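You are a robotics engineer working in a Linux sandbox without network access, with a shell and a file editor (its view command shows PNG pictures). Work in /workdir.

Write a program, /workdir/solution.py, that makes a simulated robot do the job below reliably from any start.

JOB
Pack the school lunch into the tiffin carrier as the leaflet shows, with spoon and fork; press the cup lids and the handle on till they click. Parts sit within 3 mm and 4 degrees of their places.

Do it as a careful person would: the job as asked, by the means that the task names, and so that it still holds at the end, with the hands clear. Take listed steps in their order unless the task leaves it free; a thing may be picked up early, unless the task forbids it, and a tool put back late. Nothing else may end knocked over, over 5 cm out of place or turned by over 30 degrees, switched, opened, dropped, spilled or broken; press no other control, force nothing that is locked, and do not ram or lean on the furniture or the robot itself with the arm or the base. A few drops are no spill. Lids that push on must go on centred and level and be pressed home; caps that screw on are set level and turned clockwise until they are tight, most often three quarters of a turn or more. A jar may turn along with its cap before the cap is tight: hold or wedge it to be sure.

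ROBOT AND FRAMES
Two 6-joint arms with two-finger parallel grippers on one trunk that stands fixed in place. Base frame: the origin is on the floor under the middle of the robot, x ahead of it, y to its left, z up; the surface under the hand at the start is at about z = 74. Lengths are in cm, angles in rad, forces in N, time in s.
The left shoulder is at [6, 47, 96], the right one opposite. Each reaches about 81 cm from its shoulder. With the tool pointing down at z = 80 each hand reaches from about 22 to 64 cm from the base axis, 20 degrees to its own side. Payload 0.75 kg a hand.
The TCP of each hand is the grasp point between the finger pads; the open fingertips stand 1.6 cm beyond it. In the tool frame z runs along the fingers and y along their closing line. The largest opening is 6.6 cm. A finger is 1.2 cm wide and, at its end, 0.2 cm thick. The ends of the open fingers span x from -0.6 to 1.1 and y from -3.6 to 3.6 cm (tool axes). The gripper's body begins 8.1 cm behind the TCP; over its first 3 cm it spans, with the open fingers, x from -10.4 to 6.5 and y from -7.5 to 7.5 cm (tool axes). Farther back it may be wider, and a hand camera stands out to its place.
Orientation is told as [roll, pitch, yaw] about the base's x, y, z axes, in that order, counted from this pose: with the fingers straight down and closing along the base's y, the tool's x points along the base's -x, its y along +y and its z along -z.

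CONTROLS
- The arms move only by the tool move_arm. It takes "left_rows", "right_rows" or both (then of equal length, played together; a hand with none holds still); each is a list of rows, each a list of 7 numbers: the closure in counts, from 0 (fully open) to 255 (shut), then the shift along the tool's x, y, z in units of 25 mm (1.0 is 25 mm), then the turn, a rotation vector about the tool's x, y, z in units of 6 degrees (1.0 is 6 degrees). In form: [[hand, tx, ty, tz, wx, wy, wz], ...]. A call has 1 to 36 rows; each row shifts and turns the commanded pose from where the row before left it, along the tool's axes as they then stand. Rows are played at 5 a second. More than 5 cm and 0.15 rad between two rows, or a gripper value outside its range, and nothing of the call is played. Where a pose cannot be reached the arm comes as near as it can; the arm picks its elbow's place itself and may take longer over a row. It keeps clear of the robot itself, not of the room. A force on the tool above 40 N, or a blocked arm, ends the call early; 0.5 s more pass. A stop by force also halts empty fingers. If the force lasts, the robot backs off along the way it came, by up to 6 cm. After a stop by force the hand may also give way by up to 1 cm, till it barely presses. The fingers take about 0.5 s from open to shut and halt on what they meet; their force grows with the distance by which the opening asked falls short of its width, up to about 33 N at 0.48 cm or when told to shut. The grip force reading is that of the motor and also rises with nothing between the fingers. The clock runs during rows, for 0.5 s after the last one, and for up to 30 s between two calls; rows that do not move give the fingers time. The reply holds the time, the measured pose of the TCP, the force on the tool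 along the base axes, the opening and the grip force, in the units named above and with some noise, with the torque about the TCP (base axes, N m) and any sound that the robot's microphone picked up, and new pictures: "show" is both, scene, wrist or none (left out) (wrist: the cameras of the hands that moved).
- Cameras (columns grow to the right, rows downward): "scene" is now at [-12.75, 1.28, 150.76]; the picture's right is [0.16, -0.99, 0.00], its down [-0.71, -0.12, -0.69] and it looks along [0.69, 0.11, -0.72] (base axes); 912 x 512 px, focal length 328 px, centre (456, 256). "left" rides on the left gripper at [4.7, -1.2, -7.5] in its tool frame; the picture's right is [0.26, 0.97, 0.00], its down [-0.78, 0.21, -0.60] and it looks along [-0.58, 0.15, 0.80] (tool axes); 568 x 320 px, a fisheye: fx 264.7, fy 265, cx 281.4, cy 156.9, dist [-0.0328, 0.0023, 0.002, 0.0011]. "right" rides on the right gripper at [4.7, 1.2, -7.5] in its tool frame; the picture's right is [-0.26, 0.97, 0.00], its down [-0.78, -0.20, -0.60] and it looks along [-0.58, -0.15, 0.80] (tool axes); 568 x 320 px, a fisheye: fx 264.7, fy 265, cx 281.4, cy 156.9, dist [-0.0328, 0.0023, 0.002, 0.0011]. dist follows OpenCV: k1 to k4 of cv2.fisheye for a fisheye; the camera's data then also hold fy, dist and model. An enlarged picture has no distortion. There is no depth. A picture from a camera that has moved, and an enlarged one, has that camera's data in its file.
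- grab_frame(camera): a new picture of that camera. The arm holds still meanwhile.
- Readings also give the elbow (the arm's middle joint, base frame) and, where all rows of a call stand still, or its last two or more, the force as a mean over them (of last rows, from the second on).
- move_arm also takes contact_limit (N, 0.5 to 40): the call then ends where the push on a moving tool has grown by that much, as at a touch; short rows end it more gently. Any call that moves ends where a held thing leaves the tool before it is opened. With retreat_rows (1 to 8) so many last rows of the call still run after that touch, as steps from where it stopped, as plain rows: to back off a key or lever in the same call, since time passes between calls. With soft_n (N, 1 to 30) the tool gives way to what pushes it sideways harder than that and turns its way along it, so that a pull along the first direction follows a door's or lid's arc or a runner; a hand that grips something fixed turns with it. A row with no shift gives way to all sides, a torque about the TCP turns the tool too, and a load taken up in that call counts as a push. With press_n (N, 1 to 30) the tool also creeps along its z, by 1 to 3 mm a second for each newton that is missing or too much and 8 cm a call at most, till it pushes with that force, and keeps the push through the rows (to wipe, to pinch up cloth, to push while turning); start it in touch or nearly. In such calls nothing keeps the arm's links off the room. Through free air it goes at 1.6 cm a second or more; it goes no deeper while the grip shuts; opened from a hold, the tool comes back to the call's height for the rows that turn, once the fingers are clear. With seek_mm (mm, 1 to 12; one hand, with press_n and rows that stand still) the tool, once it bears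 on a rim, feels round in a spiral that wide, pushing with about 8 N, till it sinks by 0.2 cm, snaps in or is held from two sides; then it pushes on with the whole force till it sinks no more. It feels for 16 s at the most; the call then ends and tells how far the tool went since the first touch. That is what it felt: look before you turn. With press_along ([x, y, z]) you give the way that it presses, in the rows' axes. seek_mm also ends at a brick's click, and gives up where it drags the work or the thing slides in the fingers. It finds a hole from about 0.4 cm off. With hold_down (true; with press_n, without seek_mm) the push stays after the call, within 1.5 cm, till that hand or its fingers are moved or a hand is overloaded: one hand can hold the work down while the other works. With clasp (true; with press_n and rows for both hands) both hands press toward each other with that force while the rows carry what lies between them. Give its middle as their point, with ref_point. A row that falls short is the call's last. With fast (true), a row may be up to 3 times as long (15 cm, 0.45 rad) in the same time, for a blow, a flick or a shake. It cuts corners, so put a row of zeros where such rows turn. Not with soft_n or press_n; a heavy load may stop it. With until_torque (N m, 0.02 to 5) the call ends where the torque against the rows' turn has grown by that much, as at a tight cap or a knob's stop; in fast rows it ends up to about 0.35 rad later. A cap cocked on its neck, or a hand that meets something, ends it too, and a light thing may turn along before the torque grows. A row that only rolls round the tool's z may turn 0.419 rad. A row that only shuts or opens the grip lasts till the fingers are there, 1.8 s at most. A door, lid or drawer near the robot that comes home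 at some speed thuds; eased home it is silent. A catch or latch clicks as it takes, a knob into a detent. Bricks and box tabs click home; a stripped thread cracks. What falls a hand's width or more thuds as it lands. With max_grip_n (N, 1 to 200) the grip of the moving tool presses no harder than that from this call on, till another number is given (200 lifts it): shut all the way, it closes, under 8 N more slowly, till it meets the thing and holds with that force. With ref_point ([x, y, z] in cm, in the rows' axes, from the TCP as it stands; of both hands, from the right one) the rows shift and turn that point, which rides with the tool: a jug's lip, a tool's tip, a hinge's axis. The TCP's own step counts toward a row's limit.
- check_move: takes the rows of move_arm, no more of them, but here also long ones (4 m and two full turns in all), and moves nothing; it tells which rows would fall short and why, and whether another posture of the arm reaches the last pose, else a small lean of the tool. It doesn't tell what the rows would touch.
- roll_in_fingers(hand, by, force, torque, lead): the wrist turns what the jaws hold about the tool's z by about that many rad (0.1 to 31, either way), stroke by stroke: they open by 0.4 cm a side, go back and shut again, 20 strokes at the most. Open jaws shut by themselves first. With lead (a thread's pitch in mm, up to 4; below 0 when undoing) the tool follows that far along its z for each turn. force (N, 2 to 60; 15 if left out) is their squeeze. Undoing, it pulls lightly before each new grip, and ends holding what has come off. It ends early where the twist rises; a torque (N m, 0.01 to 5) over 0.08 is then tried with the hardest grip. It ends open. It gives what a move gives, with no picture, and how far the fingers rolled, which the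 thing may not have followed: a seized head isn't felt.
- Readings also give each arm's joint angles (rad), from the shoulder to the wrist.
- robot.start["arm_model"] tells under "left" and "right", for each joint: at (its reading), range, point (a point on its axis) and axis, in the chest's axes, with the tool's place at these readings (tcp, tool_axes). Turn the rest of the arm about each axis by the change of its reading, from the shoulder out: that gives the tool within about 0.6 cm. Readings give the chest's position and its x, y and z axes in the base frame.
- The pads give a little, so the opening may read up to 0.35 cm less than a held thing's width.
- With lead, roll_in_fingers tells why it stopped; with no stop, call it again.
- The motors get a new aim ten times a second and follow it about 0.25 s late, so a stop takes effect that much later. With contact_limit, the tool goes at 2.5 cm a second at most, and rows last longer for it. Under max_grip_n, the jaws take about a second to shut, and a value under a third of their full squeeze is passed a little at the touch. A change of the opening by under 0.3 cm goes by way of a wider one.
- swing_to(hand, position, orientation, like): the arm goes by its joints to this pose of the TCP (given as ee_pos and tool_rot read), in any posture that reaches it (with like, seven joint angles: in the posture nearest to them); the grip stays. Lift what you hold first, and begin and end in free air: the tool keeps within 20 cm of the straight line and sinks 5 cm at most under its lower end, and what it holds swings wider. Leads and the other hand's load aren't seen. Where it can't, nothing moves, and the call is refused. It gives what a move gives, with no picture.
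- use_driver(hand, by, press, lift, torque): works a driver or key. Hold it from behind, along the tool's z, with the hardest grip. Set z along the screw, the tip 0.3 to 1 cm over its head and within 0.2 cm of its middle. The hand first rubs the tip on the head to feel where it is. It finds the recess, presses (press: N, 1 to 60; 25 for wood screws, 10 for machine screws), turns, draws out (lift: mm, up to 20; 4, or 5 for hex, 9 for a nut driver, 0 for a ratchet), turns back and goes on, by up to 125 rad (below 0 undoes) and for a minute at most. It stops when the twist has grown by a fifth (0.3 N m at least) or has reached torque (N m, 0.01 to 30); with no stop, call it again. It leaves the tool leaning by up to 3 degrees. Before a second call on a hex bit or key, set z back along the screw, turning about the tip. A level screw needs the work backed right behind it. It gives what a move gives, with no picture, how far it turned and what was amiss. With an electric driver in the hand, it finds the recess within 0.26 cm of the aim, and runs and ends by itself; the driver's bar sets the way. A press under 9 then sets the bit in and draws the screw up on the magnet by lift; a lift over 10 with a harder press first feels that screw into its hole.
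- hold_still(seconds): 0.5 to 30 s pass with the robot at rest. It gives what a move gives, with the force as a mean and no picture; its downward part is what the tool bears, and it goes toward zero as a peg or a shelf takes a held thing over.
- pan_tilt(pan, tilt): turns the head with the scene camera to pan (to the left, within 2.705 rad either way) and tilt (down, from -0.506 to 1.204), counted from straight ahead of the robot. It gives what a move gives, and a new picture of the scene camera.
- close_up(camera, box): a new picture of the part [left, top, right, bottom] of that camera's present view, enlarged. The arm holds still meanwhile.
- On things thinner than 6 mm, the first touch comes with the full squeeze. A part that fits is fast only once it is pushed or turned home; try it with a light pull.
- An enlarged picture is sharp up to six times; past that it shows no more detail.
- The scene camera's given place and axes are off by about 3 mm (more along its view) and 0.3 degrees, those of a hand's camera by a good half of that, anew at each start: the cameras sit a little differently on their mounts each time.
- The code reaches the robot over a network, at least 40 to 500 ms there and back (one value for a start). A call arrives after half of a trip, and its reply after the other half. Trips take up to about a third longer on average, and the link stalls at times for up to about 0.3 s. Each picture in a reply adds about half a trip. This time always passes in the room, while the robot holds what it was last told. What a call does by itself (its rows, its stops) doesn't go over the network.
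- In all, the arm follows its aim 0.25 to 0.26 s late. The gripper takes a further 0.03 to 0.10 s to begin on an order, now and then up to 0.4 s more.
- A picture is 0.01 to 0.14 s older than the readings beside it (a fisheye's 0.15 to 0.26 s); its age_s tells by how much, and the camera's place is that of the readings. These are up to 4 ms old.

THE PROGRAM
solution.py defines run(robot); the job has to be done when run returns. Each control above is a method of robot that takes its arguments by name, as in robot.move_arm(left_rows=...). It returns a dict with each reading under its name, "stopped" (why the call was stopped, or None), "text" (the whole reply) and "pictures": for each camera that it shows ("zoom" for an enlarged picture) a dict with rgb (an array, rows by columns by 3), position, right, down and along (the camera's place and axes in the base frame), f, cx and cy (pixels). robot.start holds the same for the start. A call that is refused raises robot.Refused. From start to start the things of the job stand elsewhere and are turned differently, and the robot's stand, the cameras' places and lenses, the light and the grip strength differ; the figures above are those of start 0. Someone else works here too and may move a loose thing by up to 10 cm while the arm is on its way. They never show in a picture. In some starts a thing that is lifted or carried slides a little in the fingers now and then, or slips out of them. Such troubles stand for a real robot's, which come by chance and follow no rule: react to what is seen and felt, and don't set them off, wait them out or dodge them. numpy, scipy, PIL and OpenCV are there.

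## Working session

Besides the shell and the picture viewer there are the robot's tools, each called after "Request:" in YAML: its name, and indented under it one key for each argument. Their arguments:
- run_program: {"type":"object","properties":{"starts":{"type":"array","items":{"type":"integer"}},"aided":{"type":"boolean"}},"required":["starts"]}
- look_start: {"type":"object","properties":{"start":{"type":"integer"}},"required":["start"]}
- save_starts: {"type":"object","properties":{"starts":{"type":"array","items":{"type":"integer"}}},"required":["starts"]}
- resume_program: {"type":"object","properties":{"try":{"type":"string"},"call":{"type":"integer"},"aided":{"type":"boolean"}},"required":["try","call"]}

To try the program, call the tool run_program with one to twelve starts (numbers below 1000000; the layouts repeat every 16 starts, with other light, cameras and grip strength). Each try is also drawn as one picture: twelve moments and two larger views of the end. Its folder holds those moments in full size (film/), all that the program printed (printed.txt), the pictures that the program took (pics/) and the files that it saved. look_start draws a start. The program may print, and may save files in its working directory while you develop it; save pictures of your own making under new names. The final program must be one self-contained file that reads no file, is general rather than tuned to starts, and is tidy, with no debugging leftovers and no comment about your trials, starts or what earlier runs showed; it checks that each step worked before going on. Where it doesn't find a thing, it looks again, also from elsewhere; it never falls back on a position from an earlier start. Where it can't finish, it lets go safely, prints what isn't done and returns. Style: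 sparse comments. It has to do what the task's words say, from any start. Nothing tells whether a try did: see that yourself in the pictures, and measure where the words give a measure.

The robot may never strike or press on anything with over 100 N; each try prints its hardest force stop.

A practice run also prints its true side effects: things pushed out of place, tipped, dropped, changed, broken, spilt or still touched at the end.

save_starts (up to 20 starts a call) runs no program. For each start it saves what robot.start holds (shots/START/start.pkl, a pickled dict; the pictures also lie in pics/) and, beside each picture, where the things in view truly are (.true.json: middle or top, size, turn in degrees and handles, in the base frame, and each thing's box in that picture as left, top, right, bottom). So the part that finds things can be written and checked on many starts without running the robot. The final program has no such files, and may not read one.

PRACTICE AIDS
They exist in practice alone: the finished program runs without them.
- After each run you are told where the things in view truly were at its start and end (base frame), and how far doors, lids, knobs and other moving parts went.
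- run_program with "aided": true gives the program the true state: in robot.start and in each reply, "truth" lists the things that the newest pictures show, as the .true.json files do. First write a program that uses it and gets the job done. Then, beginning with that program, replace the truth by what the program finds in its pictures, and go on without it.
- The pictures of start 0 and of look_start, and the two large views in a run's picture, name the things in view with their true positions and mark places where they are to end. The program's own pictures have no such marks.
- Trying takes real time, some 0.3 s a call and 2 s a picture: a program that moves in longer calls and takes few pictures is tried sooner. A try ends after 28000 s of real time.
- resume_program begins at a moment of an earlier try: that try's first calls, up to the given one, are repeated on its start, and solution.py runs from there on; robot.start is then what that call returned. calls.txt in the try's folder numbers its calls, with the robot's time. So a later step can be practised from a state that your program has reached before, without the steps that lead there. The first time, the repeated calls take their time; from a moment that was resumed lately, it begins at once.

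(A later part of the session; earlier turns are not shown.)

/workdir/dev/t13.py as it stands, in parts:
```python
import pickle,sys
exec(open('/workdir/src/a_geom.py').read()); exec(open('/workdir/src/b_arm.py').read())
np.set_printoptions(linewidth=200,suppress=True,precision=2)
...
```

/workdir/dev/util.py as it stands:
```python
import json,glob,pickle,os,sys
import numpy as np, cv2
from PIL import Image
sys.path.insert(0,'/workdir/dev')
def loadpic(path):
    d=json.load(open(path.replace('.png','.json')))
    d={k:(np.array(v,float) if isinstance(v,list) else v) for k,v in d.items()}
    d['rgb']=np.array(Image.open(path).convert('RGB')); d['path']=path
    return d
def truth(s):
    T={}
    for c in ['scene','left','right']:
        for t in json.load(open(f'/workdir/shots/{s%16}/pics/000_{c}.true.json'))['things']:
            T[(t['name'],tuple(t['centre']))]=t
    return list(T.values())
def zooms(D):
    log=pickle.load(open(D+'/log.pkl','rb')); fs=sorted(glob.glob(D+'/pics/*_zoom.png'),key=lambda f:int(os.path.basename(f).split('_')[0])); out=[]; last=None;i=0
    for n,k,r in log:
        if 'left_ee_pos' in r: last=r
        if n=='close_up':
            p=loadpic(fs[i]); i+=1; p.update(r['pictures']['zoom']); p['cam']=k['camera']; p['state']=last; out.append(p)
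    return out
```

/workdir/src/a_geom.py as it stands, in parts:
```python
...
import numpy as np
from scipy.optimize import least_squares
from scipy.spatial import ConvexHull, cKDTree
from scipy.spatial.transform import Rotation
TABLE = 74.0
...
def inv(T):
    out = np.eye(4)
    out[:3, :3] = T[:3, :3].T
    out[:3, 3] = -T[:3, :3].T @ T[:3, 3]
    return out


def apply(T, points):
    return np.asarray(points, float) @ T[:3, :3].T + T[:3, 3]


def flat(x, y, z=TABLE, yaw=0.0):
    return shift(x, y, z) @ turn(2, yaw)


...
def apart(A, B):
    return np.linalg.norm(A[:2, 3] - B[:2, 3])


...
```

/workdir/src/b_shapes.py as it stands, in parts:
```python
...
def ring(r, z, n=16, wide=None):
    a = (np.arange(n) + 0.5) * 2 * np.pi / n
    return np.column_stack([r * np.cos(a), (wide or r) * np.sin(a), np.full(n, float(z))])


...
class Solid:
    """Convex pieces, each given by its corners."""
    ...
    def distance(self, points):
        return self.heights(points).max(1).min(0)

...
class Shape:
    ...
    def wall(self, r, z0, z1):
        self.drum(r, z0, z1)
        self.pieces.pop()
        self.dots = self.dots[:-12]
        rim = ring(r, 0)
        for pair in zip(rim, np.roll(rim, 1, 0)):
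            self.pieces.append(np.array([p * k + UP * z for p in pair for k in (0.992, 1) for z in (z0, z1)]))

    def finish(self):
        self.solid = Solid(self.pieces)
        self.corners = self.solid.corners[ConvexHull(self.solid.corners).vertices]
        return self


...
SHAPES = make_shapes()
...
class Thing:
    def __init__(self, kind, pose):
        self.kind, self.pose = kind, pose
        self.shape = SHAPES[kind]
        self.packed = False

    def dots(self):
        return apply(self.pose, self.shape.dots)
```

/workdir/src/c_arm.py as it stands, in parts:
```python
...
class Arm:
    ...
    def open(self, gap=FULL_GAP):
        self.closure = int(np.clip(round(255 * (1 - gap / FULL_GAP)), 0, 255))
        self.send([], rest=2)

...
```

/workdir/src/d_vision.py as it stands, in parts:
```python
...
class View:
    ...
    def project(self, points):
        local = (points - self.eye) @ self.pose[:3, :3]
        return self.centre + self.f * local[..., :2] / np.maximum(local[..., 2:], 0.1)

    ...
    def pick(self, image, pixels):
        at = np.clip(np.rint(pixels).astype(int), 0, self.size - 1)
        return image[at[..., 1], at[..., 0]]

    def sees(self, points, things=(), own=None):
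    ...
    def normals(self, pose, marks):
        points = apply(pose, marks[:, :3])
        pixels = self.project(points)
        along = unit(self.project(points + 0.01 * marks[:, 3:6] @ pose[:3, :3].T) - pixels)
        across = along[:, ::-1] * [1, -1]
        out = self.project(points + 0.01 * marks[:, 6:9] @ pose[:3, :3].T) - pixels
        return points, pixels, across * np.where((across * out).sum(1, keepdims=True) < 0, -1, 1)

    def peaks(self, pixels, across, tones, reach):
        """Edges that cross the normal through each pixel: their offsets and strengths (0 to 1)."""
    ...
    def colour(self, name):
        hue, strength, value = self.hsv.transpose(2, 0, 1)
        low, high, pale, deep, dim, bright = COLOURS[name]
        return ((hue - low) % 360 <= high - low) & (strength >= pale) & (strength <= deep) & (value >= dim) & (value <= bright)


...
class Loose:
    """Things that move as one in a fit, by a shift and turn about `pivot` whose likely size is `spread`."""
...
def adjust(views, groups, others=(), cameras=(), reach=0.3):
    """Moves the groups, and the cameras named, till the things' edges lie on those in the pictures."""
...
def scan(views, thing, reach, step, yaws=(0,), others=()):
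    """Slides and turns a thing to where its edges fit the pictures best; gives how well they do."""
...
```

```bash
cd /workdir; cat src/d_vision.py src/e_find.py
```

```text
# ---------------------------------------------------------------- vision

TABLE_COLOUR = np.array([165, 152, 128]) / 255
BEARINGS = 8


class Head:
    """The scene camera, with the shift and turn by which its given place is off."""
    spread = np.array([0.35, 0.35, 0.6, 0.006, 0.006, 0.006])

    def __init__(self):
        self.errors = np.zeros(6)
        self.gain = None

    def camera(self, given, errors):
        return given @ twist(errors)


class View:
    """A picture, the camera that took it, and the solids that may hide things in it."""

    def __init__(self, picture, owner, state, blockers=()):
        self.owner, self.state, self.blockers = owner, state, list(blockers)
        self.f, self.centre = picture["f"], np.array([picture["cx"], picture["cy"]])
        self.size = np.array(picture["rgb"].shape[1::-1])
        self.update()
        rgb = picture["rgb"].astype(np.float32) / 255
        if owner.gain is None:
            owner.gain = (TABLE_COLOUR / self.table_colour(rgb)).astype(np.float32)
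        rgb = cv2.GaussianBlur(rgb * owner.gain, (0, 0), 0.7)
        self.hsv = cv2.cvtColor(rgb, cv2.COLOR_RGB2HSV)
        self.lab = cv2.cvtColor(np.clip(rgb * 0.85, 0, 1), cv2.COLOR_RGB2Lab)
        self.maps = {}

    def update(self):
        self.pose = self.owner.camera(self.state, self.owner.errors)
        self.eye = self.pose[:3, 3]

    def table_colour(self, rgb):
        grid = np.stack(np.meshgrid(np.arange(30, 66.0), np.arange(-15, 58.0), TABLE), -1).reshape(-1, 3)
        grid = grid[self.sees(grid)]
        return np.median(self.pick(rgb, self.project(grid)), axis=0)

    def depth(self, points):
        return (points - self.eye) @ self.pose[:3, 2]

    def project(self, points):
        local = (points - self.eye) @ self.pose[:3, :3]
        return self.centre + self.f * local[..., :2] / np.maximum(local[..., 2:], 0.1)

    def onto(self, pixels, z):
        rays = np.column_stack([(np.atleast_2d(pixels) - self.centre) / self.f, np.ones(len(np.atleast_2d(pixels)))])
        rays = rays @ self.pose[:3, :3].T
        return self.eye + rays * ((z - self.eye[2]) / np.minimum(rays[:, 2:], -1e-3))

    def pick(self, image, pixels):
        at = np.clip(np.rint(pixels).astype(int), 0, self.size - 1)
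        return image[at[..., 1], at[..., 0]]

    def sees(self, points, things=(), own=None):
        pixels = self.project(points)
        seen = (self.depth(points) > 2) & (pixels > 3).all(1) & (pixels < self.size - 4).all(1)
        solids = [(solid, pose, 0.1) for solid, pose in self.blockers]
        for thing in things:
            rays, to = unit(points - self.eye), thing.pose[:3, 3] + thing.pose[:3, 2] * thing.shape.height / 2 - self.eye
            if (np.linalg.norm(np.cross(rays, to), axis=1) < np.hypot(thing.shape.radius, thing.shape.height / 2)).any():
                solids.append((thing.shape.solid, thing.pose, -0.04 if thing is own or thing.packed else 0.05))
        for solid, pose, grown in solids:
            if seen.any():
                back = inv(pose)
                seen[seen] = ~solid.hides(apply(back, points[seen]), apply(back, self.eye), grown)
        return seen

    def outline(self, thing, things=()):
        """The edges of a thing that should show: point, direction, outward side and tone, in its own frame."""
        shape = thing.shape
        rays = unit(shape.skins[:, :3] - apply(inv(thing.pose), self.eye))
        rim = np.abs((rays * shape.skins[:, 3:6]).sum(1)) < 0.04
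        skin = shape.skins[rim]
        marks = np.vstack([shape.edges, np.hstack([skin[:, :3], unit(np.cross(skin[:, 3:6], rays[rim])), skin[:, 3:]])])
        return marks[self.sees(apply(thing.pose, marks[:, :3]), {thing, *things}, thing)]

    def normals(self, pose, marks):
        points = apply(pose, marks[:, :3])
        pixels = self.project(points)
        along = unit(self.project(points + 0.01 * marks[:, 3:6] @ pose[:3, :3].T) - pixels)
        across = along[:, ::-1] * [1, -1]
        out = self.project(points + 0.01 * marks[:, 6:9] @ pose[:3, :3].T) - pixels
        return points, pixels, across * np.where((across * out).sum(1, keepdims=True) < 0, -1, 1)

    def peaks(self, pixels, across, tones, reach):
        """Edges that cross the normal through each pixel: their offsets and strengths (0 to 1)."""
        offsets = np.arange(-reach - 1.5, reach + 1.6, 0.5)
        track = pixels[:, None] + across[:, None] * offsets[:, None]
        aside = across[:, None, ::-1] * [1, -1]
        rows = [cv2.remap(self.lab, (track + k * aside).astype(np.float32), None, cv2.INTER_LINEAR,
                          borderMode=cv2.BORDER_REPLICATE) for k in (-1.5, 0, 1.5)]
        mean = sum(rows) / 3
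        slope = (mean[:, :-4] - mean[:, 4:]) / 2
        power = np.where(tones.any(1)[:, None], (slope * tones[:, None]).sum(2), np.linalg.norm(slope, axis=2))
        a, b, c = power[:, :-2], power[:, 1:-1], power[:, 2:]
        skew = np.linalg.norm(rows[0] - rows[2], axis=2)[:, 3:-3] / 3
        clear = np.maximum(b - skew - 0.3, 0) * (b > a) * (b >= c)
        return offsets[3:-3] + np.clip(0.25 * (a - c) / np.minimum(a - 2 * b + c, -1e-6), -0.5, 0.5), clear / (clear + 1.5)

    def edge_maps(self, slack):
        """For each bearing of an edge's normal, how much more edge there is near a pixel than round about."""
        slack = int(np.clip(round(slack), 1, 12))
        if slack not in self.maps:
            dx, dy = (cv2.Sobel(self.lab, cv2.CV_32F, i, 1 - i) / 8 for i in (1, 0))
            xx, xy, yy = (cv2.GaussianBlur((a * b).sum(2), (0, 0), 1.2) for a, b in ((dx, dx), (dx, dy), (dy, dy)))
            maps = []
            for angle in np.arange(BEARINGS) * np.pi / BEARINGS:
                across = np.cos(angle) ** 2 * xx + np.sin(2 * angle) * xy + np.sin(angle) ** 2 * yy
                clear = np.maximum(np.sqrt(np.abs(across)) - 1.6 * np.sqrt(np.abs(xx + yy - across)) - 0.1, 0)
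                near = cv2.dilate(clear / (clear + 1), cv2.getStructuringElement(cv2.MORPH_ELLIPSE, (slack | 1,) * 2))
                near = cv2.GaussianBlur(near, (0, 0), slack / 2)
                maps.append(near - 0.6 * cv2.blur(near, (6 * slack + 9,) * 2))
            self.maps[slack] = np.dstack(maps)
        return self.maps[slack]

    def match(self, pixels, across, slack):
        """The mean edge value for each set of pixels."""
        bearing = np.rint(np.arctan2(across[:, 1], across[:, 0]) / np.pi * BEARINGS).astype(int) % BEARINGS
        at = np.rint(pixels).astype(int)
        inside = ((at >= 0) & (at < self.size)).all(-1)
        at = np.clip(at, 0, self.size - 1)
        return (self.edge_maps(slack)[at[..., 1], at[..., 0], bearing] * inside).mean(-1)

    def colour(self, name):
        hue, strength, value = self.hsv.transpose(2, 0, 1)
        low, high, pale, deep, dim, bright = COLOURS[name]
        return ((hue - low) % 360 <= high - low) & (strength >= pale) & (strength <= deep) & (value >= dim) & (value <= bright)


# Ranges of hue, saturation and value, with the table's colour made the same in all pictures.
COLOURS = {"fritter": (5, 33, 0.52, 1, 0.15, 0.9), "yolk": (38, 62, 0.45, 1, 0.6, 9), "sauce": (340, 371, 0.4, 1, 0.25, 9),
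           "teal": (150, 205, 0.25, 1, 0.15, 9), "black": (0, 360, 0, 0.45, 0, 0.3), "wood": (15, 37, 0.36, 0.75, 0.25, 9),
           "stew": (38, 75, 0.12, 0.45, 0.9, 9), "noodle": (25, 60, 0.5, 1, 0.2, 9), "white": (0, 360, 0, 0.16, 0.68, 9),
           "steel": (0, 360, 0, 0.14, 0.3, 9)}


class Loose:
    """Things that move as one in a fit, by a shift and turn about `pivot` whose likely size is `spread`."""

    def __init__(self, things, spread, pivot=None):
        self.things, self.spread = things, np.maximum(spread, 1e-5)
        self.pivot = things[0].pose if pivot is None else pivot
        self.homes = [thing.pose for thing in things]
        self.errors = np.zeros(6)
        self.support, self.count, self.doubt = 0.0, 0, self.spread

    def update(self):
        self.moved = self.pivot @ twist(self.errors) @ inv(self.pivot)
        for thing, home in zip(self.things, self.homes):
            thing.pose = self.moved @ home

    def undo(self):
        self.errors = np.zeros(6)
        self.update()


def adjust(views, groups, others=(), cameras=(), reach=0.3):
    """Moves the groups, and the cameras named, till the things' edges lie on those in the pictures."""
    unknowns = [*groups, *cameras]
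    ends = np.cumsum([0] + [len(unknown.spread) for unknown in unknowns])
    slots = {unknown: slice(a, b) for unknown, a, b in zip(unknowns, ends, ends[1:])}
    spread = np.concatenate([unknown.spread for unknown in unknowns])
    everything = {*others, *(thing for group in groups for thing in group.things)}
    widths = [*np.geomspace(max(reach, 0.05), 0.04, 3 + int(reach * 12)), 0.03, 0.03]
    for round_, width in enumerate(widths):
        if round_ in (0, len(widths) - 3):
            sights = [(view, group, thing, view.outline(thing, everything))
                      for view in views for group in groups for thing in group.things]
        levers = {view: camera_levers(view) for view in views if view.owner in cameras}
        normal = np.diag(spread ** -2.0)
        pull = -np.concatenate([unknown.errors for unknown in unknowns]) / spread ** 2
        tally = {group: np.zeros(2) for group in groups}
        for view, group, thing, marks in sights:
            if len(marks) < 4:
                continue
            points, pixels, across = view.normals(thing.pose, marks)
            depth = np.maximum(view.depth(points), 1)
            scale = view.f / depth
            blur = np.clip(width * scale, 0.8, 14)
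            offsets, strength = view.peaks(pixels, across, marks[:, 9:], np.ceil(2.5 * blur.max()))
            weights = strength * np.exp(-0.5 * (offsets / blur[:, None]) ** 2)
            total = weights.sum(1)
            target = (weights * offsets).sum(1) / (total + 1e-9)
            trust = total / (total + 0.25) / (0.3 + (0.025 * scale) ** 2 + 0.1 * blur ** 2) / 3
            tally[group] += (((strength > 0.2) & (np.abs(offsets) < np.maximum(1.1, 0.06 * scale)[:, None])).any(1).sum(), len(marks))
            slope = np.column_stack([across * scale[:, None], -((pixels - view.centre) * across).sum(1) / depth])
            slope = slope @ view.pose[:3, :3].T
            rows = np.zeros((len(marks), len(spread)))
            about = group.pivot @ shift(*group.errors[:3])
            rows[:, slots[group]] = np.hstack([slope @ about[:3, :3], np.cross(points - about[:3, 3], slope) @ about[:3, :3]])
            if view in levers:
                rows[:, slots[view.owner]] = -np.hstack([slope, np.cross(points - view.eye, slope)]) @ levers[view]
            normal += rows.T @ (rows * trust[:, None])
            pull += rows.T @ (target * trust)
        step = np.linalg.solve(normal, pull)
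        for unknown in unknowns:
            unknown.errors = unknown.errors + step[slots[unknown]]
        for item in [*groups, *views]:
            item.update()
    doubt = np.sqrt(np.diag(np.linalg.inv(normal)))
    for group in groups:
        group.count, group.doubt = tally[group][1], doubt[slots[group]]
        group.support = tally[group][0] / max(group.count, 1)


def camera_levers(view):
    """How each unknown of a camera shifts and turns it."""
    errors = view.owner.errors
    nudged = [view.owner.camera(view.state, errors + 1e-4 * unit_step) for unit_step in np.eye(len(errors))]
    turns = [T[:3, :3] @ view.pose[:3, :3].T for T in nudged]
    return np.array([[*(T[:3, 3] - view.eye), R[2, 1], R[0, 2], R[1, 0]] for T, R in zip(nudged, turns)]).T / 1e-4


def scan(views, thing, reach, step, yaws=(0,), others=()):
    """Slides and turns a thing to where its edges fit the pictures best; gives how well they do."""
    steps = np.arange(-round(reach / step), round(reach / step) + 1) * step
    moves = np.stack(np.meshgrid(steps, steps, 0), -1).reshape(-1, 3)
    home, best = thing.pose, (-1, thing.pose)
    for yaw in yaws:
        thing.pose = home @ turn(2, yaw)
        scores, count = np.zeros(len(moves)), 0
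        for view in views:
            marks = view.outline(thing, others)
            if len(marks) >= 10:
                points, _, across = view.normals(thing.pose, marks[::len(marks) // 110 + 1])
                slack = 1.2 * step * view.f / view.depth(home[:3, 3])
                scores += view.match(view.project(points + moves[:, None]), across, slack) * len(marks)
                count += len(marks)
        if count and scores.max() / (count + 10) > best[0]:
            best = scores.max() / (count + 10), shift(*moves[scores.argmax()]) @ thing.pose
    thing.pose = best[1]
    return best[0]


# ---------------------------------------------------------------- finding the things

AREA = 22.0, 76.0, -24.0, 70.0
COUNTS = {"frame": 1, "noodle tin": 1, "divided tin": 1, "plain tin": 1, "lid": 1, "stand": 1, "handle": 1, "egg": 2,
          "fritter": 4, "sauce cup": 1, "stew cup": 1, "cup lid": 2, "tray": 1}
# A patch of colour on a thing: its name, height and radius.
PATCHES = {"fritter": ("fritter", 1.45, 1.3), "egg": ("yolk", 1.9, 1.0), "sauce cup": ("sauce", 2.8, 1.5),
           "stew cup": ("stew", 2.8, 1.5), "cup lid": ("teal", 1.2, 1.9), "noodle tin": ("noodle", 4.5, 3.5),
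           "handle": ("black", 4.0, 0.7), "stand": ("wood", 3.0, 2.0), "tray": ("steel", 0.3, 5.5)}


def resting(thing, slide=0.3):
    """A thing that stands on the table; food may also lie on the tray or lean on its rim."""
    rise, lean = (0.25, 0.04) if thing.kind in ("egg", "fritter") else (0.03, 0.002)
    return Loose([thing], [slide, slide, rise, lean * (thing.kind == "egg"), lean * (thing.kind == "egg"),
                           0.3 * slide * bool(thing.shape.turns)])


def colour_seeds(view, kind):
    name, z, radius = PATCHES[kind]
    grid = np.stack(np.meshgrid(np.arange(*AREA[:2], 0.2), np.arange(*AREA[2:], 0.2), TABLE + z), -1)[:, :, 0]
    pixels = view.project(grid)
    mask = np.float32(view.pick(view.colour(name), pixels) & ((pixels > 0) & (pixels < view.size)).all(-1))
    inner, outer = (cv2.GaussianBlur(mask, (0, 0), radius * k / 0.2) for k in (0.55, 1.5))
    stand_out = inner - outer
    top = (stand_out == cv2.dilate(stand_out, np.ones((int(radius * 8) | 1,) * 2))) & (stand_out > 0.12) & (inner > 0.35)
    return [flat(*point[:2]) for point in grid[top][np.argsort(-stand_out[top])[:14]]]


def ring_seeds(view, kind):
    found = []
    for x, y in itertools.product(np.arange(AREA[0] + 7, AREA[1], 7.0), np.arange(AREA[2] + 5, AREA[3], 7.0)):
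        thing = Thing("plain tin" if "tin" in kind else "lid", flat(x, y))
        found.append((scan([view], thing, 3.6, 0.4), thing.pose))
    return [pose for score, pose in sorted(found, key=lambda item: -item[0])[:9] if score > 0]


def colour_share(views, thing, others=(), patch=None):
    name, z, radius = patch or PATCHES[thing.kind]
    points = np.vstack([ring(radius, z, 16), ring(radius / 2, z, 8)])
    if thing.kind in ("handle", "stand"):
        points *= [4, 0.5, 1] if thing.kind == "handle" else [0.9, 2.3, 1]
    points = apply(thing.pose, points)
    others = [other for other in others if other is not thing]
    hits = np.concatenate([view.pick(view.colour(name), view.project(points[view.sees(points, others)])) for view in views])
    return hits.mean() if len(hits) > 4 else 0.5


def likeness(views, group, others=()):
    """How well a fitted thing's edges and colours agree with the pictures, from 0 to 1."""
    thing = group.things[0]
    score = group.support * min(1, group.count / 25)
    if thing.kind in PATCHES:
        score *= min(1, colour_share(views, thing, others) / (0.35 if thing.kind in ("stew cup", "tray") else 0.6))
    elif "tin" in thing.kind:
        score *= 1 - colour_share(views, thing, others, PATCHES["noodle tin"])
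    if thing.kind == "egg":
        score *= min(1, 0.3 + colour_share(views, thing, others, ("white", 1.9, 1.75)) / 0.5)
    return score


def overlap(a, b):
    if "tray" in (a.kind, b.kind):
        return False
    if apart(a.pose, b.pose) > a.shape.radius + b.shape.radius:
        return False
    return any((one.shape.solid.distance(apply(inv(one.pose), other.dots())) < -0.3).any()
               or apart(a.pose, b.pose) < 0.5 * min(one.shape.radius, 5.5) * (one.kind != "handle")
               for one, other in ((a, b), (b, a)))


def find(views, kind, known, count=1, least=0.42):
    """The best matches for a kind of thing that take no known thing's place."""
    shape, found = SHAPES[kind], []
    for view in views:
        for seed in (colour_seeds if kind in PATCHES else ring_seeds)(view, kind):
            thing = Thing(kind, seed)
            reach = {"tray": 3.0, "stand": 3.0, "handle": 3.0, "noodle tin": 2.5}.get(kind, 0.8)
            turn_step = min(0.3, 0.5 / shape.radius)
            if any(apart(seed, other.pose) < 1.5 and other.kind != "tray" for other in known):
                continue
            scan([view], thing, reach, 0.4, np.arange(0, 2 * np.pi / shape.turns, turn_step) if shape.turns else (0,))
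            scan([view], thing, 0.45, 0.15, np.array([-0.6, -0.3, 0, 0.3, 0.6]) * turn_step if shape.turns else (0,), known)
            group = resting(thing)
            adjust(views, [group], known, reach=0.15)
            found.append((likeness(views, group, known), thing))
    chosen = []
    for score, thing in sorted(found, key=lambda item: -item[0]):
        if score > least and not any(overlap(thing, other) for other in [*known, *chosen]):
            chosen.append(thing)
            thing.score = score
    return chosen[:count]
```

```bash
cd /workdir; ls dev runs; cat dev/lib.py dev/rec.py dev/t16.py; python3 -c "
import json,glob
f=sorted(glob.glob('shots/2/pics/*scene*true.json'))[0]
print(open(f).read()[:3500])"
```

```text
dev:
cal2.pkl
cal6.pkl
calb2.pkl
calb6.pkl
exp1.py
hull.py
leaf.png
leafmos.png
lib.py
meas.py
probe_base.py
rec.py
t1.py
t10.py
t11.py
t12.py
t13.py
t14.py
t15.py
t16.py
t2.py
t3.py
t4.py
t5.py
t6.py
t7.py
t8.py
t9.py
util.py
vis0.py

runs:
002_start2
003_start0
003_start1
003_start3
003_start4
003_start5
003_start6
003_start7
003_start8
004_start2
005_start2
005_start6
006_start2
007_start2
008_start2
009_start2
import glob,sys,os,pickle,time,json
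sys.path.insert(0,'/workdir/dev')
for _f in sorted(glob.glob('/workdir/src/*.py')): exec(compile(open(_f).read(),_f,'exec'))
from util import loadpic,truth,zooms
from PIL import Image
np.set_printoptions(linewidth=200,suppress=True,precision=2)
def show(view,things,others=(),k=1,crop=None):
    im=np.clip(cv2.cvtColor(view.hsv,cv2.COLOR_HSV2RGB)*255,0,255).astype(np.uint8); im=cv2.resize(im,None,fx=k,fy=k,interpolation=cv2.INTER_CUBIC)
    allp=[]
    for t in things:
        m=view.outline(t,[*things,*others])
        if len(m)==0: continue
        P,u,n=view.normals(t.pose,m); o,s=view.peaks(u,n,m[:,9:],3); ok=((s>.2)&(abs(o)<np.maximum(1.1,.06*view.f/view.depth(P))[:,None])).any(1); allp.append(u)
        for p,g in zip((u+.5)*k-.5,ok): im[int(p[1]+.5):int(p[1]+.5)+1+(k>1.9),int(p[0]+.5):int(p[0]+.5)+1+(k>1.9)]=(0,255,0) if g else (255,0,255)
    if crop and allp:
        u=np.vstack(allp)*k; a=np.maximum(u.min(0)-crop,0).astype(int); b=(u.max(0)+crop).astype(int); im=im[a[1]:b[1],a[0]:b[0]]
    return im
def sheet(ims,path='/workdir/pics/a.png',W=1600):
    rows=[[]]
    for im in ims:
        if sum(i.shape[1]+4 for i in rows[-1])+im.shape[1]>W and rows[-1]: rows.append([])
        rows[-1].append(im)
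    R=[np.hstack([np.pad(i,((0,max(j.shape[0] for j in r)-i.shape[0]),(0,4),(0,0))) for i in r]) for r in rows]
    w=max(i.shape[1] for i in R); Image.fromarray(np.vstack([np.pad(i,((0,4),(0,w-i.shape[1]),(0,0))) for i in R])).save(path)
KIND={'tiffin carrier frame':'frame','tiffin carrier lid':'lid','boiled egg half':'egg','sweet rice fritter':'fritter','tiffin spoon':'spoon','tiffin fork':'fork','carrier handle':'handle'}
def true_things(s):
    out=[]
    for t in truth(s):
        k=KIND.get(t['name'],t['name'])
        if k not in SHAPES: continue
        c=t['centre']; z=t['foot_top_z'][0] if t['tilt']<4 else c[2]-SHAPES[k].height/2
        out.append(Thing(k,flat(c[0],c[1],z,np.radians(t['yaw']))))
    return out


import pickle, time, traceback
LOG=[]
def _strip(r):
    r=dict(r); r['pictures']={c:{k:v for k,v in p.items() if k!='rgb'} for c,p in r.get('pictures',{}).items()}
    return r
class Rec:
    def __init__(s,robot): s.r=robot; s.start=robot.start; s.Refused=robot.Refused; s.n=0; LOG.append(('start',{},_strip(robot.start)))
    def __getattr__(s,name):
        def f(**k):
            s.n+=1
            r=getattr(s.r,name)(**k)
            LOG.append((name,k,_strip(r)))
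            return r
        return f
def savelog(): pickle.dump(LOG,open('log.pkl','wb'))
from lib import *
ims=[]
for s in map(int,sys.argv[1:]):
    p=loadpic(f'/workdir/runs/003_start{s}/pics/005_zoom.png'); h=Head(); v=View(p,h,camera_pose(p)); known=[]; TR=true_things(s); t0=time.time(); o=[]
    for kind,n in COUNTS.items():
        F=find([v],kind,known,n+1,0.15); known+=F[:n]; r=[]
        for t in F:
            c=[x for x in TR if x.kind==kind]; 
            if c:
                x=min(c,key=lambda x:apart(x.pose,t.pose)); r.append('%.2f/%.1f'%(t.score,apart(x.pose,t.pose))+('/%.0f'%np.degrees(wrap(yaw_of(x.pose)-yaw_of(t.pose),2*np.pi/t.shape.turns)) if t.shape.turns else ''))
            else: r.append('%.2f'%t.score)
        o.append(kind[:5]+' '+' '.join(r[:n])+(' ['+r[n]+']' if len(r)>n else ''))
    print(s,'%.0fs'%(time.time()-t0),' | '.join(o)); ims.append(show(v,known,k=2,crop=10))
sheet(ims[:2])
{"time_s": 0.0, "things": [{"name": "tiffin carrier frame", "centre": [52.9, 22.5, 83.8], "size": [16.3, 11.7, 19.7], "yaw": -90.0, "tilt": 0, "foot_top_z": [74.0, 93.7], "box": [387, 212, 456, 292]}, {"name": "noodle tin", "centre": [55.1, 38.8, 76.8], "size": [11.7, 11.7, 5.6], "yaw": 94.0, "tilt": 0, "foot_top_z": [74.0, 79.6], "box": [341, 230, 389, 275]}, {"name": "plain tin", "centre": [57.8, 54.4, 76.8], "size": [11.7, 11.7, 5.6], "yaw": 83.0, "tilt": 0, "foot_top_z": [74.0, 79.6], "box": [290, 217, 338, 259]}, {"name": "divided tin", "centre": [56.4, 5.9, 76.8], "size": [11.7, 11.7, 5.6], "yaw": 104.0, "tilt": 0, "foot_top_z": [74.0, 79.6], "box": [467, 244, 514, 290]}, {"name": "tiffin carrier lid", "centre": [59.3, -10.5, 75.4], "size": [11.7, 11.7, 2.8], "yaw": 102.0, "tilt": 0, "foot_top_z": [74.0, 76.8], "box": [532, 257, 578, 291]}, {"name": "boiled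 egg half", "centre": [34.5, 38.4, 75.3], "size": [5.1, 4.1, 1.9], "yaw": -90.0, "tilt": 0, "foot_top_z": [74.4, 76.3], "box": [325, 310, 348, 327]}, {"name": "boiled egg half", "centre": [35.9, 48.8, 75.3], "size": [5.1, 4.1, 1.9], "yaw": -148.0, "tilt": 0, "foot_top_z": [74.4, 76.3], "box": [288, 297, 307, 316]}, {"name": "sweet rice fritter", "centre": [31.1, 25.8, 75.4], "size": [3.5, 3.5, 2.9], "yaw": -62.0, "tilt": 0, "foot_top_z": [74.0, 76.9], "box": [377, 333, 393, 349]}, {"name": "sweet rice fritter", "centre": [29.2, 42.3, 75.6], "size": [3.5, 3.5, 2.9], "yaw": 97.0, "tilt": 11, "foot_top_z": [73.8, 77.4], "box": [303, 328, 320, 344]}, {"name": "sweet rice fritter", "centre": [32.7, 60.1, 75.4], "size": [3.5, 3.5, 2.9], "yaw": -64.0, "tilt": 0, "foot_top_z": [74.0, 76.9], "box": [239, 303, 256, 318]}, {"name": "sweet rice fritter", "centre": [63.2, 20.8, 75.4], "size": [3.5, 3.5, 2.9], "yaw": -119.0, "tilt": 0, "foot_top_z": [74.0, 76.9], "box": [433, 239, 446, 251]}, {"name": "stew cup", "centre": [42.6, 10.3, 75.5], "size": [4.4, 4.4, 3.1], "yaw": 68.0, "tilt": 0, "foot_top_z": [74.0, 77.1], "box": [454, 299, 473, 321]}, {"name": "sauce cup", "centre": [43.8, -0.3, 75.5], "size": [4.4, 4.4, 3.1], "yaw": 78.0, "tilt": 0, "foot_top_z": [74.0, 77.1], "box": [500, 302, 520, 325]}, {"name": "tiffin spoon", "centre": [35.0, -11.8, 81.1], "size": [0.5, 2.8, 13.0], "yaw": -88.0, "tilt": 2, "foot_top_z": [74.6, 87.6], "box": [558, 320, 573, 352]}, {"name": "tiffin fork", "centre": [41.4, -11.6, 81.1], "size": [0.3, 2.2, 13.0], "yaw": -88.0, "tilt": 2, "foot_top_z": [74.6, 87.6], "box": [558, 292, 571, 327]}, {"name": "carrier handle", "centre": [41.7, 22.0, 76.4], "size": [13.8, 2.6, 4.8], "yaw": -100.0, "tilt": 0, "foot_top_z": [74.0, 78.8], "box": [387, 292, 443, 322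]}]}
```

View /workdir/runs/003_start0/pics/005_zoom.png

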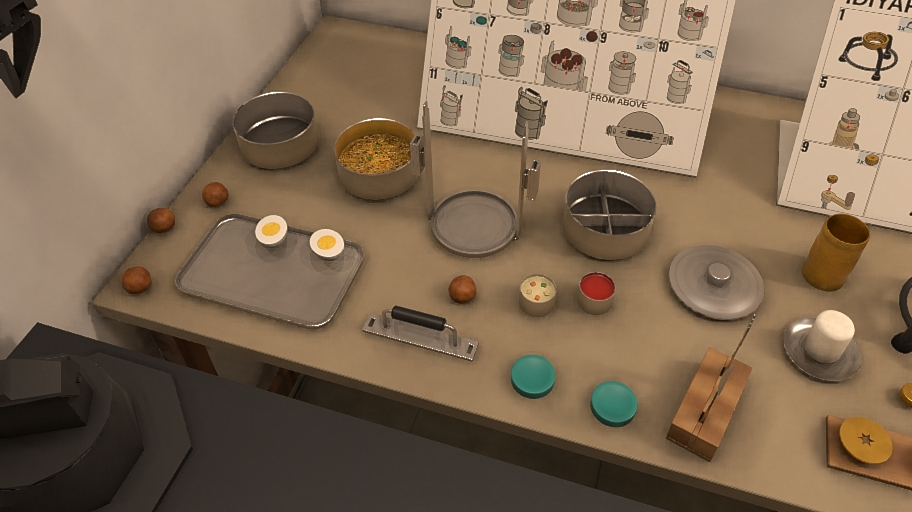

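```bash
cd /workdir; grep -n "def fish" -A22 dev/probe_base.py; cat dev/util.py; cat dev/exp1.py | head -30; python3 - <<'E'
import pickle
L=pickle.load(open('runs/005_start2/log.pkl','rb'))
print(len(L)); print([l[0][:5] for l in L][:30]); 
for l in L:
    if l[0]=='close_up': print(l[1], list(l[2].keys()), l[2]['text'][:300]); break
for l in L:
    if l[0]=='move_arm': print(list(l[2].keys()), l[2]['text'][:900]); break
print(L[0][2]['arm_model']['left']['range'])
E
ls runs/005_start2/pics | head -60 | tr '\n' ' '
```

```text
67:def fish(x,y):
68-    r=np.hypot(x,y)+1e-9; t=np.arctan(r); td=t*(1+KD@[t**2,t**4,t**6,t**8])
69-    return 281.4+264.7*x*td/r,156.9+265*y*td/r
70-def hand_zoom(robot,hand,x,y,half):
71-    u0,v0=fish(x-half,y); u1,v1=fish(x+half,y); v=int(np.clip((v0+v1)/2,0,310))
72-    return robot.close_up(camera=hand,box=[int(max(u0,0)),v,int(min(u1,568)),v+10])
73-CAMR={'left':np.array([[.2549,-.7762,-.5767],[.967,.205,.1514],[.0007,-.5963,.8028]]),'right':np.array([[-.2549,-.7762,-.5767],[.967,-.205,-.1514],[-.0007,-.5963,.8028]])}
74-CAMT={'left':np.array([4.68,-1.23,-7.53]),'right':np.array([4.68,1.23,-7.53])}
75-def box_at(x,y,half):
76-    c=np.array(fish(x,y)); best=None
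77-    def ext(w):
78-        pts=[]
79-        for u in (c[0]-w,c[0]+w):
80-            for v in (c[1]-2,c[1]+2):
81-                d=np.array([(u-281.4)/264.7,(v-156.9)/265]); td=np.linalg.norm(d)+1e-9; t=td*(1+.034*td*td); pts.append(d/td*np.tan(min(t,1.3)))
82-        return np.ptp(pts,axis=0).max()/2
83-    w=min(range(6,280),key=lambda w:abs(ext(w)-half))
84-    return [int(c[0]-w),int(c[1]-2),int(c[0]+w),int(c[1]+2)]
import json,glob,pickle,os,sys
import numpy as np, cv2
from PIL import Image
sys.path.insert(0,'/workdir/dev')
def loadpic(path):
    d=json.load(open(path.replace('.png','.json')))
    d={k:(np.array(v,float) if isinstance(v,list) else v) for k,v in d.items()}
    d['rgb']=np.array(Image.open(path).convert('RGB')); d['path']=path
    return d
def truth(s):
    T={}
    for c in ['scene','left','right']:
        for t in json.load(open(f'/workdir/shots/{s%16}/pics/000_{c}.true.json'))['things']:
            T[(t['name'],tuple(t['centre']))]=t
    return list(T.values())
def zooms(D):
    log=pickle.load(open(D+'/log.pkl','rb')); fs=sorted(glob.glob(D+'/pics/*_zoom.png'),key=lambda f:int(os.path.basename(f).split('_')[0])); out=[]; last=None;i=0
    for n,k,r in log:
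        if 'left_ee_pos' in r: last=r
        if n=='close_up':
            p=loadpic(fs[i]); i+=1; p.update(r['pictures']['zoom']); p['cam']=k['camera']; p['state']=last; out.append(p)
    return out
def run(robot):
    try: go(Rec(robot))
    except Exception: traceback.print_exc()
    savelog()
def go(robot):
    link=Link(robot); L=Arm(link,'left'); R=Arm(link,'right'); out=[]
    R.swing(R.joints(flat(30,-35,105)@DOWN))
    T=flat(48,28,98,-.3)@DOWN
    L.swing(L.joints(T))
    def rows(rs,**k):
        link.call('move_arm',left_rows=rs,**k); return untwist(inv(T)@L.read_pose())*[10,10,10,1e3,1e3,1e3]
    for name,step,n,rest in (('1e-3mm',1e-4,1,1),('.1mm',.01,1,1),('.3mm',.03,1,1),('1mm',.1,1,1),('3mm',.3,1,1),('10x.1mm',.01,10,1),('1mm rest0',.1,1,0),('1mm rest4',.1,1,4)):
        rows([[0,0,0,-1,0,0,0]]*2); rows([[0,0,0,.4,0,0,0]]*3)
        X=np.array([rows([[0,0,0,step/2.5,0,0,0]]*n+[[0]*7]*rest) for i in range(12)])
        out.append(name+' '+str(np.round(np.diff(X,axis=0).std(0)/1.41,2))+str(np.round(np.diff(X,axis=0).mean(0),2)))
        rows([[0,0,0,(.8-step*n*12/2.5)/2,0,0,0]]*2)
    open('out.txt','w').write('\n'.join(out))
103
['start', 'swing', 'swing', 'pan_t', 'close', 'close', 'close', 'close', 'close', 'close', 'close', 'pan_t', 'swing', 'move_', 'close', 'swing', 'move_', 'close', 'swing', 'move_', 'close', 'swing', 'move_', 'close', 'swing', 'move_', 'close', 'swing', 'move_', 'pan_t']
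{'camera': 'scene', 'box': [383, 207, 535, 292]} ['stopped', 'text', '6.00 times; it has an f, cx and cy of its own', 'pictures'] 6.00 times; it has an f, cx and cy of its own
['stopped', 'text', 't', 'left_ee_pos', 'left_tool_rot', 'left_force', 'left_mean force', 'left_ft_torque', 'left_finger_gap', 'left_finger_force', 'left_joint angles', 'left_elbow', 'right_ee_pos', 'right_tool_rot', 'right_force', 'right_mean force', 'right_ft_torque', 'right_finger_gap', 'right_finger_force', 'right_joint angles', 'right_elbow', "left joints allow a turn about the tool's z of", 'chest position', 'chest axes', 'head pan, tilt', 'pictures'] t: 13.2
left_ee_pos: [45.92, 2.07, 122.61]
left_tool_rot: [-1.522, -1.12, 0.058]
left_force: [-7.1, 5.6, -2.1]
left_mean force: [-7.47, 5.72, -2.73]
left_ft_torque: [0.07, 0.01, -0.06]
left_finger_gap: 6.59
left_finger_force: 0.1
left_joint angles: [0.585, 0.333, 0.0, 1.216, 1.525, 0.887, -1.077]
left_elbow: [18.78, 38.69, 122.38]
right_ee_pos: [29.95, -34.89, 104.45]
right_tool_rot: [-0.007, 0.021, 0.005]
right_force: [4.0, 2.7, 0.8]
right_mean force: [3.39, 2.42, 1.12]
right_ft_torque: [-0.02, 0.05, -0.06]
right_finger_gap: 6.61
right_finger_force: 0.1
right_joint angles: [0.466, -0.283, 0.0, 1.922, 0.003, 1.525, 0.461]
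right_elbow: [4.03, -48.41, 126.76]
left joints allow a turn about the tool's z of: [1.92, -4.014]
chest position: [-0.03, 0.01, 96.0]
chest axes: [[1.0, 0.0, 0.0], [0.0, 1.0, 0.0], [0.0, 0.0, 1.0]]
head pan, tilt: [0.11, 0.431]
[[-3.05433, 3.05433], [-1.81514, 1.22173], [0.0, 0.0], [0.03491, 3.10669], [-3.05433, 3.05433], [-1.8326, 2.19911], [-3.05433, 3.05433]]
000_left.json 000_left.png 000_right.json 000_right.png 000_scene.json 000_scene.png 003_scene.json 003_scene.png 004_zoom.json 004_zoom.png 005_zoom.json 005_zoom.png 006_zoom.json 006_zoom.png 007_zoom.json 007_zoom.png 008_zoom.json 008_zoom.png 009_zoom.json 009_zoom.png 010_zoom.json 010_zoom.png 011_scene.json 011_scene.png 014_zoom.json 014_zoom.png 018_zoom.json 018_zoom.png 021_zoom.json 021_zoom.png 025_zoom.json 025_zoom.png 029_zoom.json 029_zoom.png 032_scene.json 032_scene.png 034_zoom.json 034_zoom.png 037_zoom.json 037_zoom.png 040_zoom.json 040_zoom.png 043_zoom.json 043_zoom.png 046_zoom.json 046_zoom.png 049_zoom.json 049_zoom.png 051_zoom.json 051_zoom.png 054_zoom.json 054_zoom.png 056_zoom.json 056_zoom.png 059_zoom.json 059_zoom.png 062_zoom.json 062_zoom.png 064_zoom.json 064_zoom.png 
```

```bash
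cd /workdir; python3 - <<'E'
s=open('src/b_shapes.py').read()
s=s.replace("for k in (0.992, 1)","for k in (0.972, 1)")
open('src/b_shapes.py','w').write(s)
E
cat > src/e_find.py <<'E'


# ---------------------------------------------------------------- finding the things

AREA = 22.0, 76.0, -26.0, 70.0
COUNTS = {"frame": 1, "noodle tin": 1, "divided tin": 1, "plain tin": 1, "lid": 1, "stand": 1, "handle": 1, "egg": 2,
          "fritter": 4, "sauce cup": 1, "stew cup": 1, "cup lid": 2, "tray": 1}
# A patch of colour on a thing: its name, height and half sizes.
PATCHES = {"fritter": ("fritter", 1.45, 1.4, 1.4), "egg": ("yolk", 1.9, 1.1, 1.1), "sauce cup": ("sauce", 2.8, 1.7, 1.7),
           "stew cup": ("stew", 2.8, 1.7, 1.7), "cup lid": ("teal", 1.2, 2.1, 2.1), "noodle tin": ("noodle", 4.5, 3.5, 3.5),
           "handle": ("black", 4.0, 3.2, 0.6), "stand": ("wood", 3.0, 2.0, 5.0), "tray": ("steel", 0.3, 9.0, 6.0)}


def resting(thing, slide=0.3):
    """A thing that stands on the table; food may also lie on the tray or lean on its rim."""
    rise, lean = (0.25, 0.04) if thing.kind in ("egg", "fritter") else (0.03, 0.002)
    return Loose([thing], [slide, slide, rise, lean * (thing.kind == "egg"), lean * (thing.kind == "egg"),
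                           0.3 * slide * bool(thing.shape.turns)])


def colour_seeds(view, kind):
    name, z, length, width = PATCHES[kind]
    step = 0.2 if length < 4 else 0.4
    grid = np.stack(np.meshgrid(np.arange(*AREA[:2], step), np.arange(*AREA[2:], step), TABLE + z), -1)[:, :, 0]
    pixels = view.project(grid)
    mask = np.float32(view.pick(view.colour(name), pixels) & ((pixels > 0) & (pixels < view.size)).all(-1))
    n = int((max(length, width) + 3) / step)
    x, y = np.meshgrid(*[np.arange(-n, n + 1) * step] * 2)
    yaws, fits = np.arange(0, np.pi, 0.2) if length != width else [0], []
    for yaw in yaws:
        u, v = x * np.cos(yaw) + y * np.sin(yaw), y * np.cos(yaw) - x * np.sin(yaw)
        inner, near, far = (np.hypot(u / (length + k), v / (width + k)) < 1 for k in (0, 1, 2.5))
        fits.append(cv2.filter2D(mask, -1, inner / inner.sum() - (far & ~near) / (far & ~near).sum()))
    best = cv2.GaussianBlur(np.max(fits, axis=0), (0, 0), 1.5)
    top = (best == cv2.dilate(best, np.ones((int(3 / step) | 1,) * 2))) & (best > 0.2)
    seeds = sorted(zip(-best[top], map(tuple, grid[top]), np.argmax(fits, axis=0)[top]))[:COUNTS[kind] + 7]
    return [flat(*point[:2], yaw=yaws[i]) for _, point, i in seeds]


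def ring_seeds(view, kind):
    found = []
    for x, y in itertools.product(np.arange(AREA[0] + 7, AREA[1], 7.0), np.arange(AREA[2] + 5, AREA[3], 7.0)):
        thing = Thing("plain tin" if "tin" in kind else "lid", flat(x, y))
        found.append((scan([view], thing, 3.6, 0.4), thing.pose))
    return [pose for score, pose in sorted(found, key=lambda item: -item[0])[:9] if score > 0]


def colour_share(views, name, points, others=(), unseen=0.5):
    hits = np.concatenate([view.pick(view.colour(name), view.project(points[view.sees(points, others)])) for view in views])
    return hits.mean() if len(hits) > 4 else unseen


def edge_share(views, thing, others, chosen):
    hits = [np.zeros(0)]
    for view in views:
        marks = view.outline(thing, others)
        marks = marks[chosen(marks)]
        if len(marks):
            offsets, strength = view.peaks(*view.normals(thing.pose, marks)[1:], marks[:, 9:], 3)
            hits.append(((strength > 0.3) & (np.abs(offsets) < 1.5)).any(1))
    return np.concatenate(hits).sum() / (sum(map(len, hits)) + 1)


def likeness(views, group, others=()):
    """How well a fitted thing's edges and colours agree with the pictures, from 0 to 1."""
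    thing = group.things[0]
    others = [other for other in others if other is not thing]

    def share(name, z, length, width):
        points = np.vstack([ring(length * k, z, 16, width * k) for k in (0.45, 0.9)])
        return colour_share(views, name, apply(thing.pose, points), others)

    score = group.support * min(1, group.count / 25)
    if thing.kind in PATCHES:
        score *= min(1, share(*PATCHES[thing.kind]) / (0.35 if thing.kind in ("stew cup", "tray") else 0.6))
    elif "tin" in thing.kind:
        score *= 1 - share(*PATCHES["noodle tin"])
    if thing.kind == "egg":
        score *= min(1, 0.3 + colour_share(views, "white", apply(thing.pose, ring(2.1, 1.9, 24, 1.7)), others) / 0.5)
    if thing.kind == "stew cup":
        wall = apply(thing.pose, np.vstack([ring(2.22, z, 24) for z in (0.8, 1.6, 2.4)]))
        score *= 1 - colour_share(views, "stew", wall, [thing, *others], 0)
    if thing.kind == "divided tin":
        score *= min(1, edge_share(views, thing, others, lambda marks: np.isclose(marks[:, 2], 2.6)) / 0.6)
    return score


def overlap(a, b):
    if "tray" in (a.kind, b.kind) and a.kind != b.kind or apart(a.pose, b.pose) > a.shape.radius + b.shape.radius:
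        return False
    return any((one.shape.hull.distance(apply(inv(one.pose), other.dots())) < -0.35).mean() > 0.04
               for one, other in ((a, b), (b, a))) or apart(a.pose, b.pose) < 1.5


def find(views, kind, known, count=1, least=0.42, seeds=None):
    """The best matches for a kind of thing that take no known thing's place."""
    shape, found = SHAPES[kind], []
    turn_step = min(0.3, 0.5 / shape.radius)
    yaws = np.arange(0, 2 * np.pi / shape.turns, turn_step) if shape.turns else np.zeros(1)
    if kind in ("tray", "stand", "handle"):
        yaws = np.arange(-0.25, 0.26, turn_step)
    for view in views:
        for seed in seeds or (colour_seeds if kind in PATCHES else ring_seeds)(view, kind):
            if any(apart(seed, other.pose) < 1.5 and "tray" not in (kind, other.kind) for other in known):
                continue
            thing = Thing(kind, seed)
            scan([view], thing, {"tray": 2.4, "stand": 2.4, "handle": 1.6, "noodle tin": 2.4}.get(kind, 0.8), 0.4, yaws)
            scan([view], thing, 0.45, 0.15, np.linspace(-0.6, 0.6, 5) * turn_step if shape.turns else (0,), known)
            group = resting(thing)
            adjust(views, [group], known, reach=0.15)
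            thing.score = likeness(views, group, known)
            found.append(thing)
    chosen = []
    for thing in sorted(found, key=lambda thing: -thing.score):
        if thing.score > least and not any(overlap(thing, other) for other in [*known, *chosen]):
            chosen.append(thing)
    return chosen[:count]


def clutter(view, things):
    """Dots on all that may stand on the table besides the known things: what hides it, as high as that reaches."""
    hue, strength, value = view.hsv.transpose(2, 0, 1)
    free = np.uint8((np.abs(hue - 39) < 12) & (strength > 0.15) & (strength < 0.36) & (value > 0.25) & (value < 0.9))
    for thing in things:
        for piece in [thing.shape.corners] if thing.kind != "frame" else thing.shape.pieces + [ring(6, 0)]:
            outline = cv2.convexHull(np.int32(view.project(apply(thing.pose, piece)) + 0.5))
            cv2.fillConvexPoly(free, outline, 1)
            cv2.polylines(free, [outline], True, 1, int(view.f / 45))
    free = cv2.morphologyEx(cv2.medianBlur(free, 3), cv2.MORPH_CLOSE, np.ones((3, 3)))
    grid = np.stack(np.meshgrid(np.arange(28, 88.0, 1.5), np.arange(-42, 84.0, 1.5), np.arange(0.2, 33, 1.5) + TABLE), -1)
    taken = np.cumprod(view.pick(free, view.project(grid)) == 0, axis=2) > 0
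    return grid[taken & ~binary_erosion(taken, border_value=1)]
E
python3 - <<'E'
s=open('/workdir/src/a_geom.py').read()
s=s.replace("from scipy.optimize import least_squares\n","from scipy.ndimage import binary_erosion\nfrom scipy.optimize import least_squares\n")
open('/workdir/src/a_geom.py','w').write(s)
s=open('/workdir/src/b_shapes.py').read()
s=s.replace("""        self.corners = self.solid.corners[ConvexHull(self.solid.corners).vertices]
""","""        self.corners = self.solid.corners[ConvexHull(self.solid.corners).vertices]
        self.hull = Solid([self.corners])
""")
s=s.replace("""        self.packed = False
""","""        self.packed = False
        self.score = 1.0
""")
open('/workdir/src/b_shapes.py','w').write(s)
E
(cd dev; python3 t16.py 0 1 3 4 > /tmp/a.txt & python3 t16.py 5 6 7 8 > /tmp/b.txt; wait; cat /tmp/a.txt /tmp/b.txt)
```

```text
0 11s frame 0.72/0.5/1 [0.30/19.4/-78] | noodl 0.71/0.5 [0.25/65.1] | divid 0.76/0.5/1 [0.31/17.2/9] | plain 0.87/0.9 [0.63/65.1] | lid 0.94/0.5 | stand 0.68 [0.35] | handl 0.94/0.5/0 [0.31/11.5/2] | egg 1.00/0.1/2 1.00/0.2/-1 | fritt 1.00/0.6 1.00/0.6 1.00/0.6 1.00/0.6 [0.23/15.3] | sauce 0.67/0.5 | stew  0.87/0.6 | cup l 0.88 0.85 | tray 0.53 [0.35]
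1 10s frame 0.79/0.1/1 [0.35/25.6/-61] | noodl 0.70/0.3 [0.21/69.7] | divid 0.78/0.1/-3 [0.16/16.7/13] | plain 0.92/0.4 [0.64/66.0] | lid 0.97/0.2 [0.43/25.6] | stand 0.76 [0.38] | handl 0.93/0.2/1 [0.33/39.6/-9] | egg 1.00/0.0/-2 1.00/0.1/6 [0.23/26.3/43] | fritt 1.00/0.1 1.00/0.1 1.00/0.1 1.00/0.0 [0.34/53.7] | sauce 0.84/0.0 | stew  0.87/29.6 [0.86/0.1] | cup l 0.90 0.88 | tray 0.48 [0.41]
3 9s frame 0.76/0.2/0 [0.29/34.4/-62] | noodl 0.75/0.2 [0.23/70.5] | divid 0.72/0.2/-1 | plain 0.86/0.4 [0.54/63.6] | lid 0.96/0.3 | stand 0.78 [0.39] | handl 0.86/0.1/1 [0.28/17.9/-2] | egg 1.00/0.0/0 0.99/0.2/-1 [0.37/21.5/-7] | fritt 1.00/0.0 1.00/0.5 1.00/0.2 0.95/0.3 [0.28/72.4] | sauce 0.90/0.2 | stew  0.92/0.3 | cup l 0.89 0.88 | tray 0.36 [0.27]
4 9s frame 0.75/0.2/1 [0.34/20.0/-76] | noodl 0.75/0.4 [0.23/71.9] | divid 0.80/0.3/1 [0.18/21.0/-7] | plain 0.90/0.3 [0.60/65.3] | lid 0.93/0.2 | stand 0.41 [0.36] | handl 0.96/0.1/-0 [0.32/13.5/-17] | egg 1.00/0.2/2 1.00/0.2/1 [0.37/19.3/-9] | fritt 1.00/0.2 1.00/0.2 1.00/0.3 0.98/0.4 [0.18/13.0] | sauce 0.77/0.1 | stew  0.89/0.2 | cup l 0.93 0.90 | tray 0.44 [0.41]
5 12s frame 0.90/0.5/-0 [0.41/19.2/-31] | noodl 0.73/0.6 [0.26/70.0] | divid 0.78/0.5/-1 [0.26/17.3/7] | plain 0.91/0.8 [0.62/65.0] | lid 0.96/0.6 | stand 0.75 | handl 0.74/0.4/0 [0.33/20.0/27] | egg 1.00/0.4/-1 1.00/0.4/-1 | fritt 1.00/0.4 1.00/0.5 1.00/0.5 0.97/0.5 [0.20/53.5] | sauce 0.86/0.5 | stew  0.93/0.4 | cup l 0.92 0.88 | tray 0.57 [0.43]
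6 10s frame 0.79/0.5/1 [0.38/18.2/-37] | noodl 0.76/0.6 [0.22/66.0] | divid 0.83/0.4/-2 | plain 0.86/0.5 | lid 0.92/0.4 [0.31/39.5] | stand 0.78 [0.38] | handl 0.23/16.9/9 [0.22/23.6/4] | egg 1.00/0.4/-2 1.00/0.3/-4 [0.30/31.0/-89] | fritt 1.00/0.3 1.00/0.5 1.00/0.4 1.00/0.5 [0.32/61.2] | sauce 0.81/0.4 | stew  0.73/0.4 | cup l 0.92 0.88 | tray 0.49 [0.42]
7 9s frame 0.72/0.6/1 [0.37/19.8/73] | noodl 0.66/0.4 [0.23/69.3] | divid 0.80/0.8/-2 | plain 0.88/0.5 [0.58/63.5] | lid 0.97/0.8 | stand 0.78 [0.40] | handl 0.89/0.7/-0 | egg 1.00/0.6/-6 0.99/0.8/5 [0.40/29.6/-13] | fritt 1.00/0.8 1.00/0.7 0.98/0.6 0.98/0.6 [0.57/55.9] | sauce 0.72/0.6 | stew  0.91/0.6 [0.29/32.2] | cup l 0.93 0.86 | tray 0.53 [0.35]
8 10s frame 0.85/0.7/0 [0.36/21.6/20] | noodl 0.61/0.9 [0.24/65.8] | divid 0.61/0.6/1 [0.34/13.5/-33] | plain 0.85/1.0 [0.52/63.3] | lid 0.90/0.5 | stand 0.73 [0.39] | handl 0.96/0.5/0 [0.31/27.7/78] | egg 1.00/0.3/4 1.00/0.5/-0 | fritt 1.00/0.6 1.00/0.8 1.00/0.3 1.00/0.6 [0.26/11.5] | sauce 0.59/0.6 | stew  0.86/0.6 | cup l 0.86 0.84 | tray 0.46 [0.46]
```

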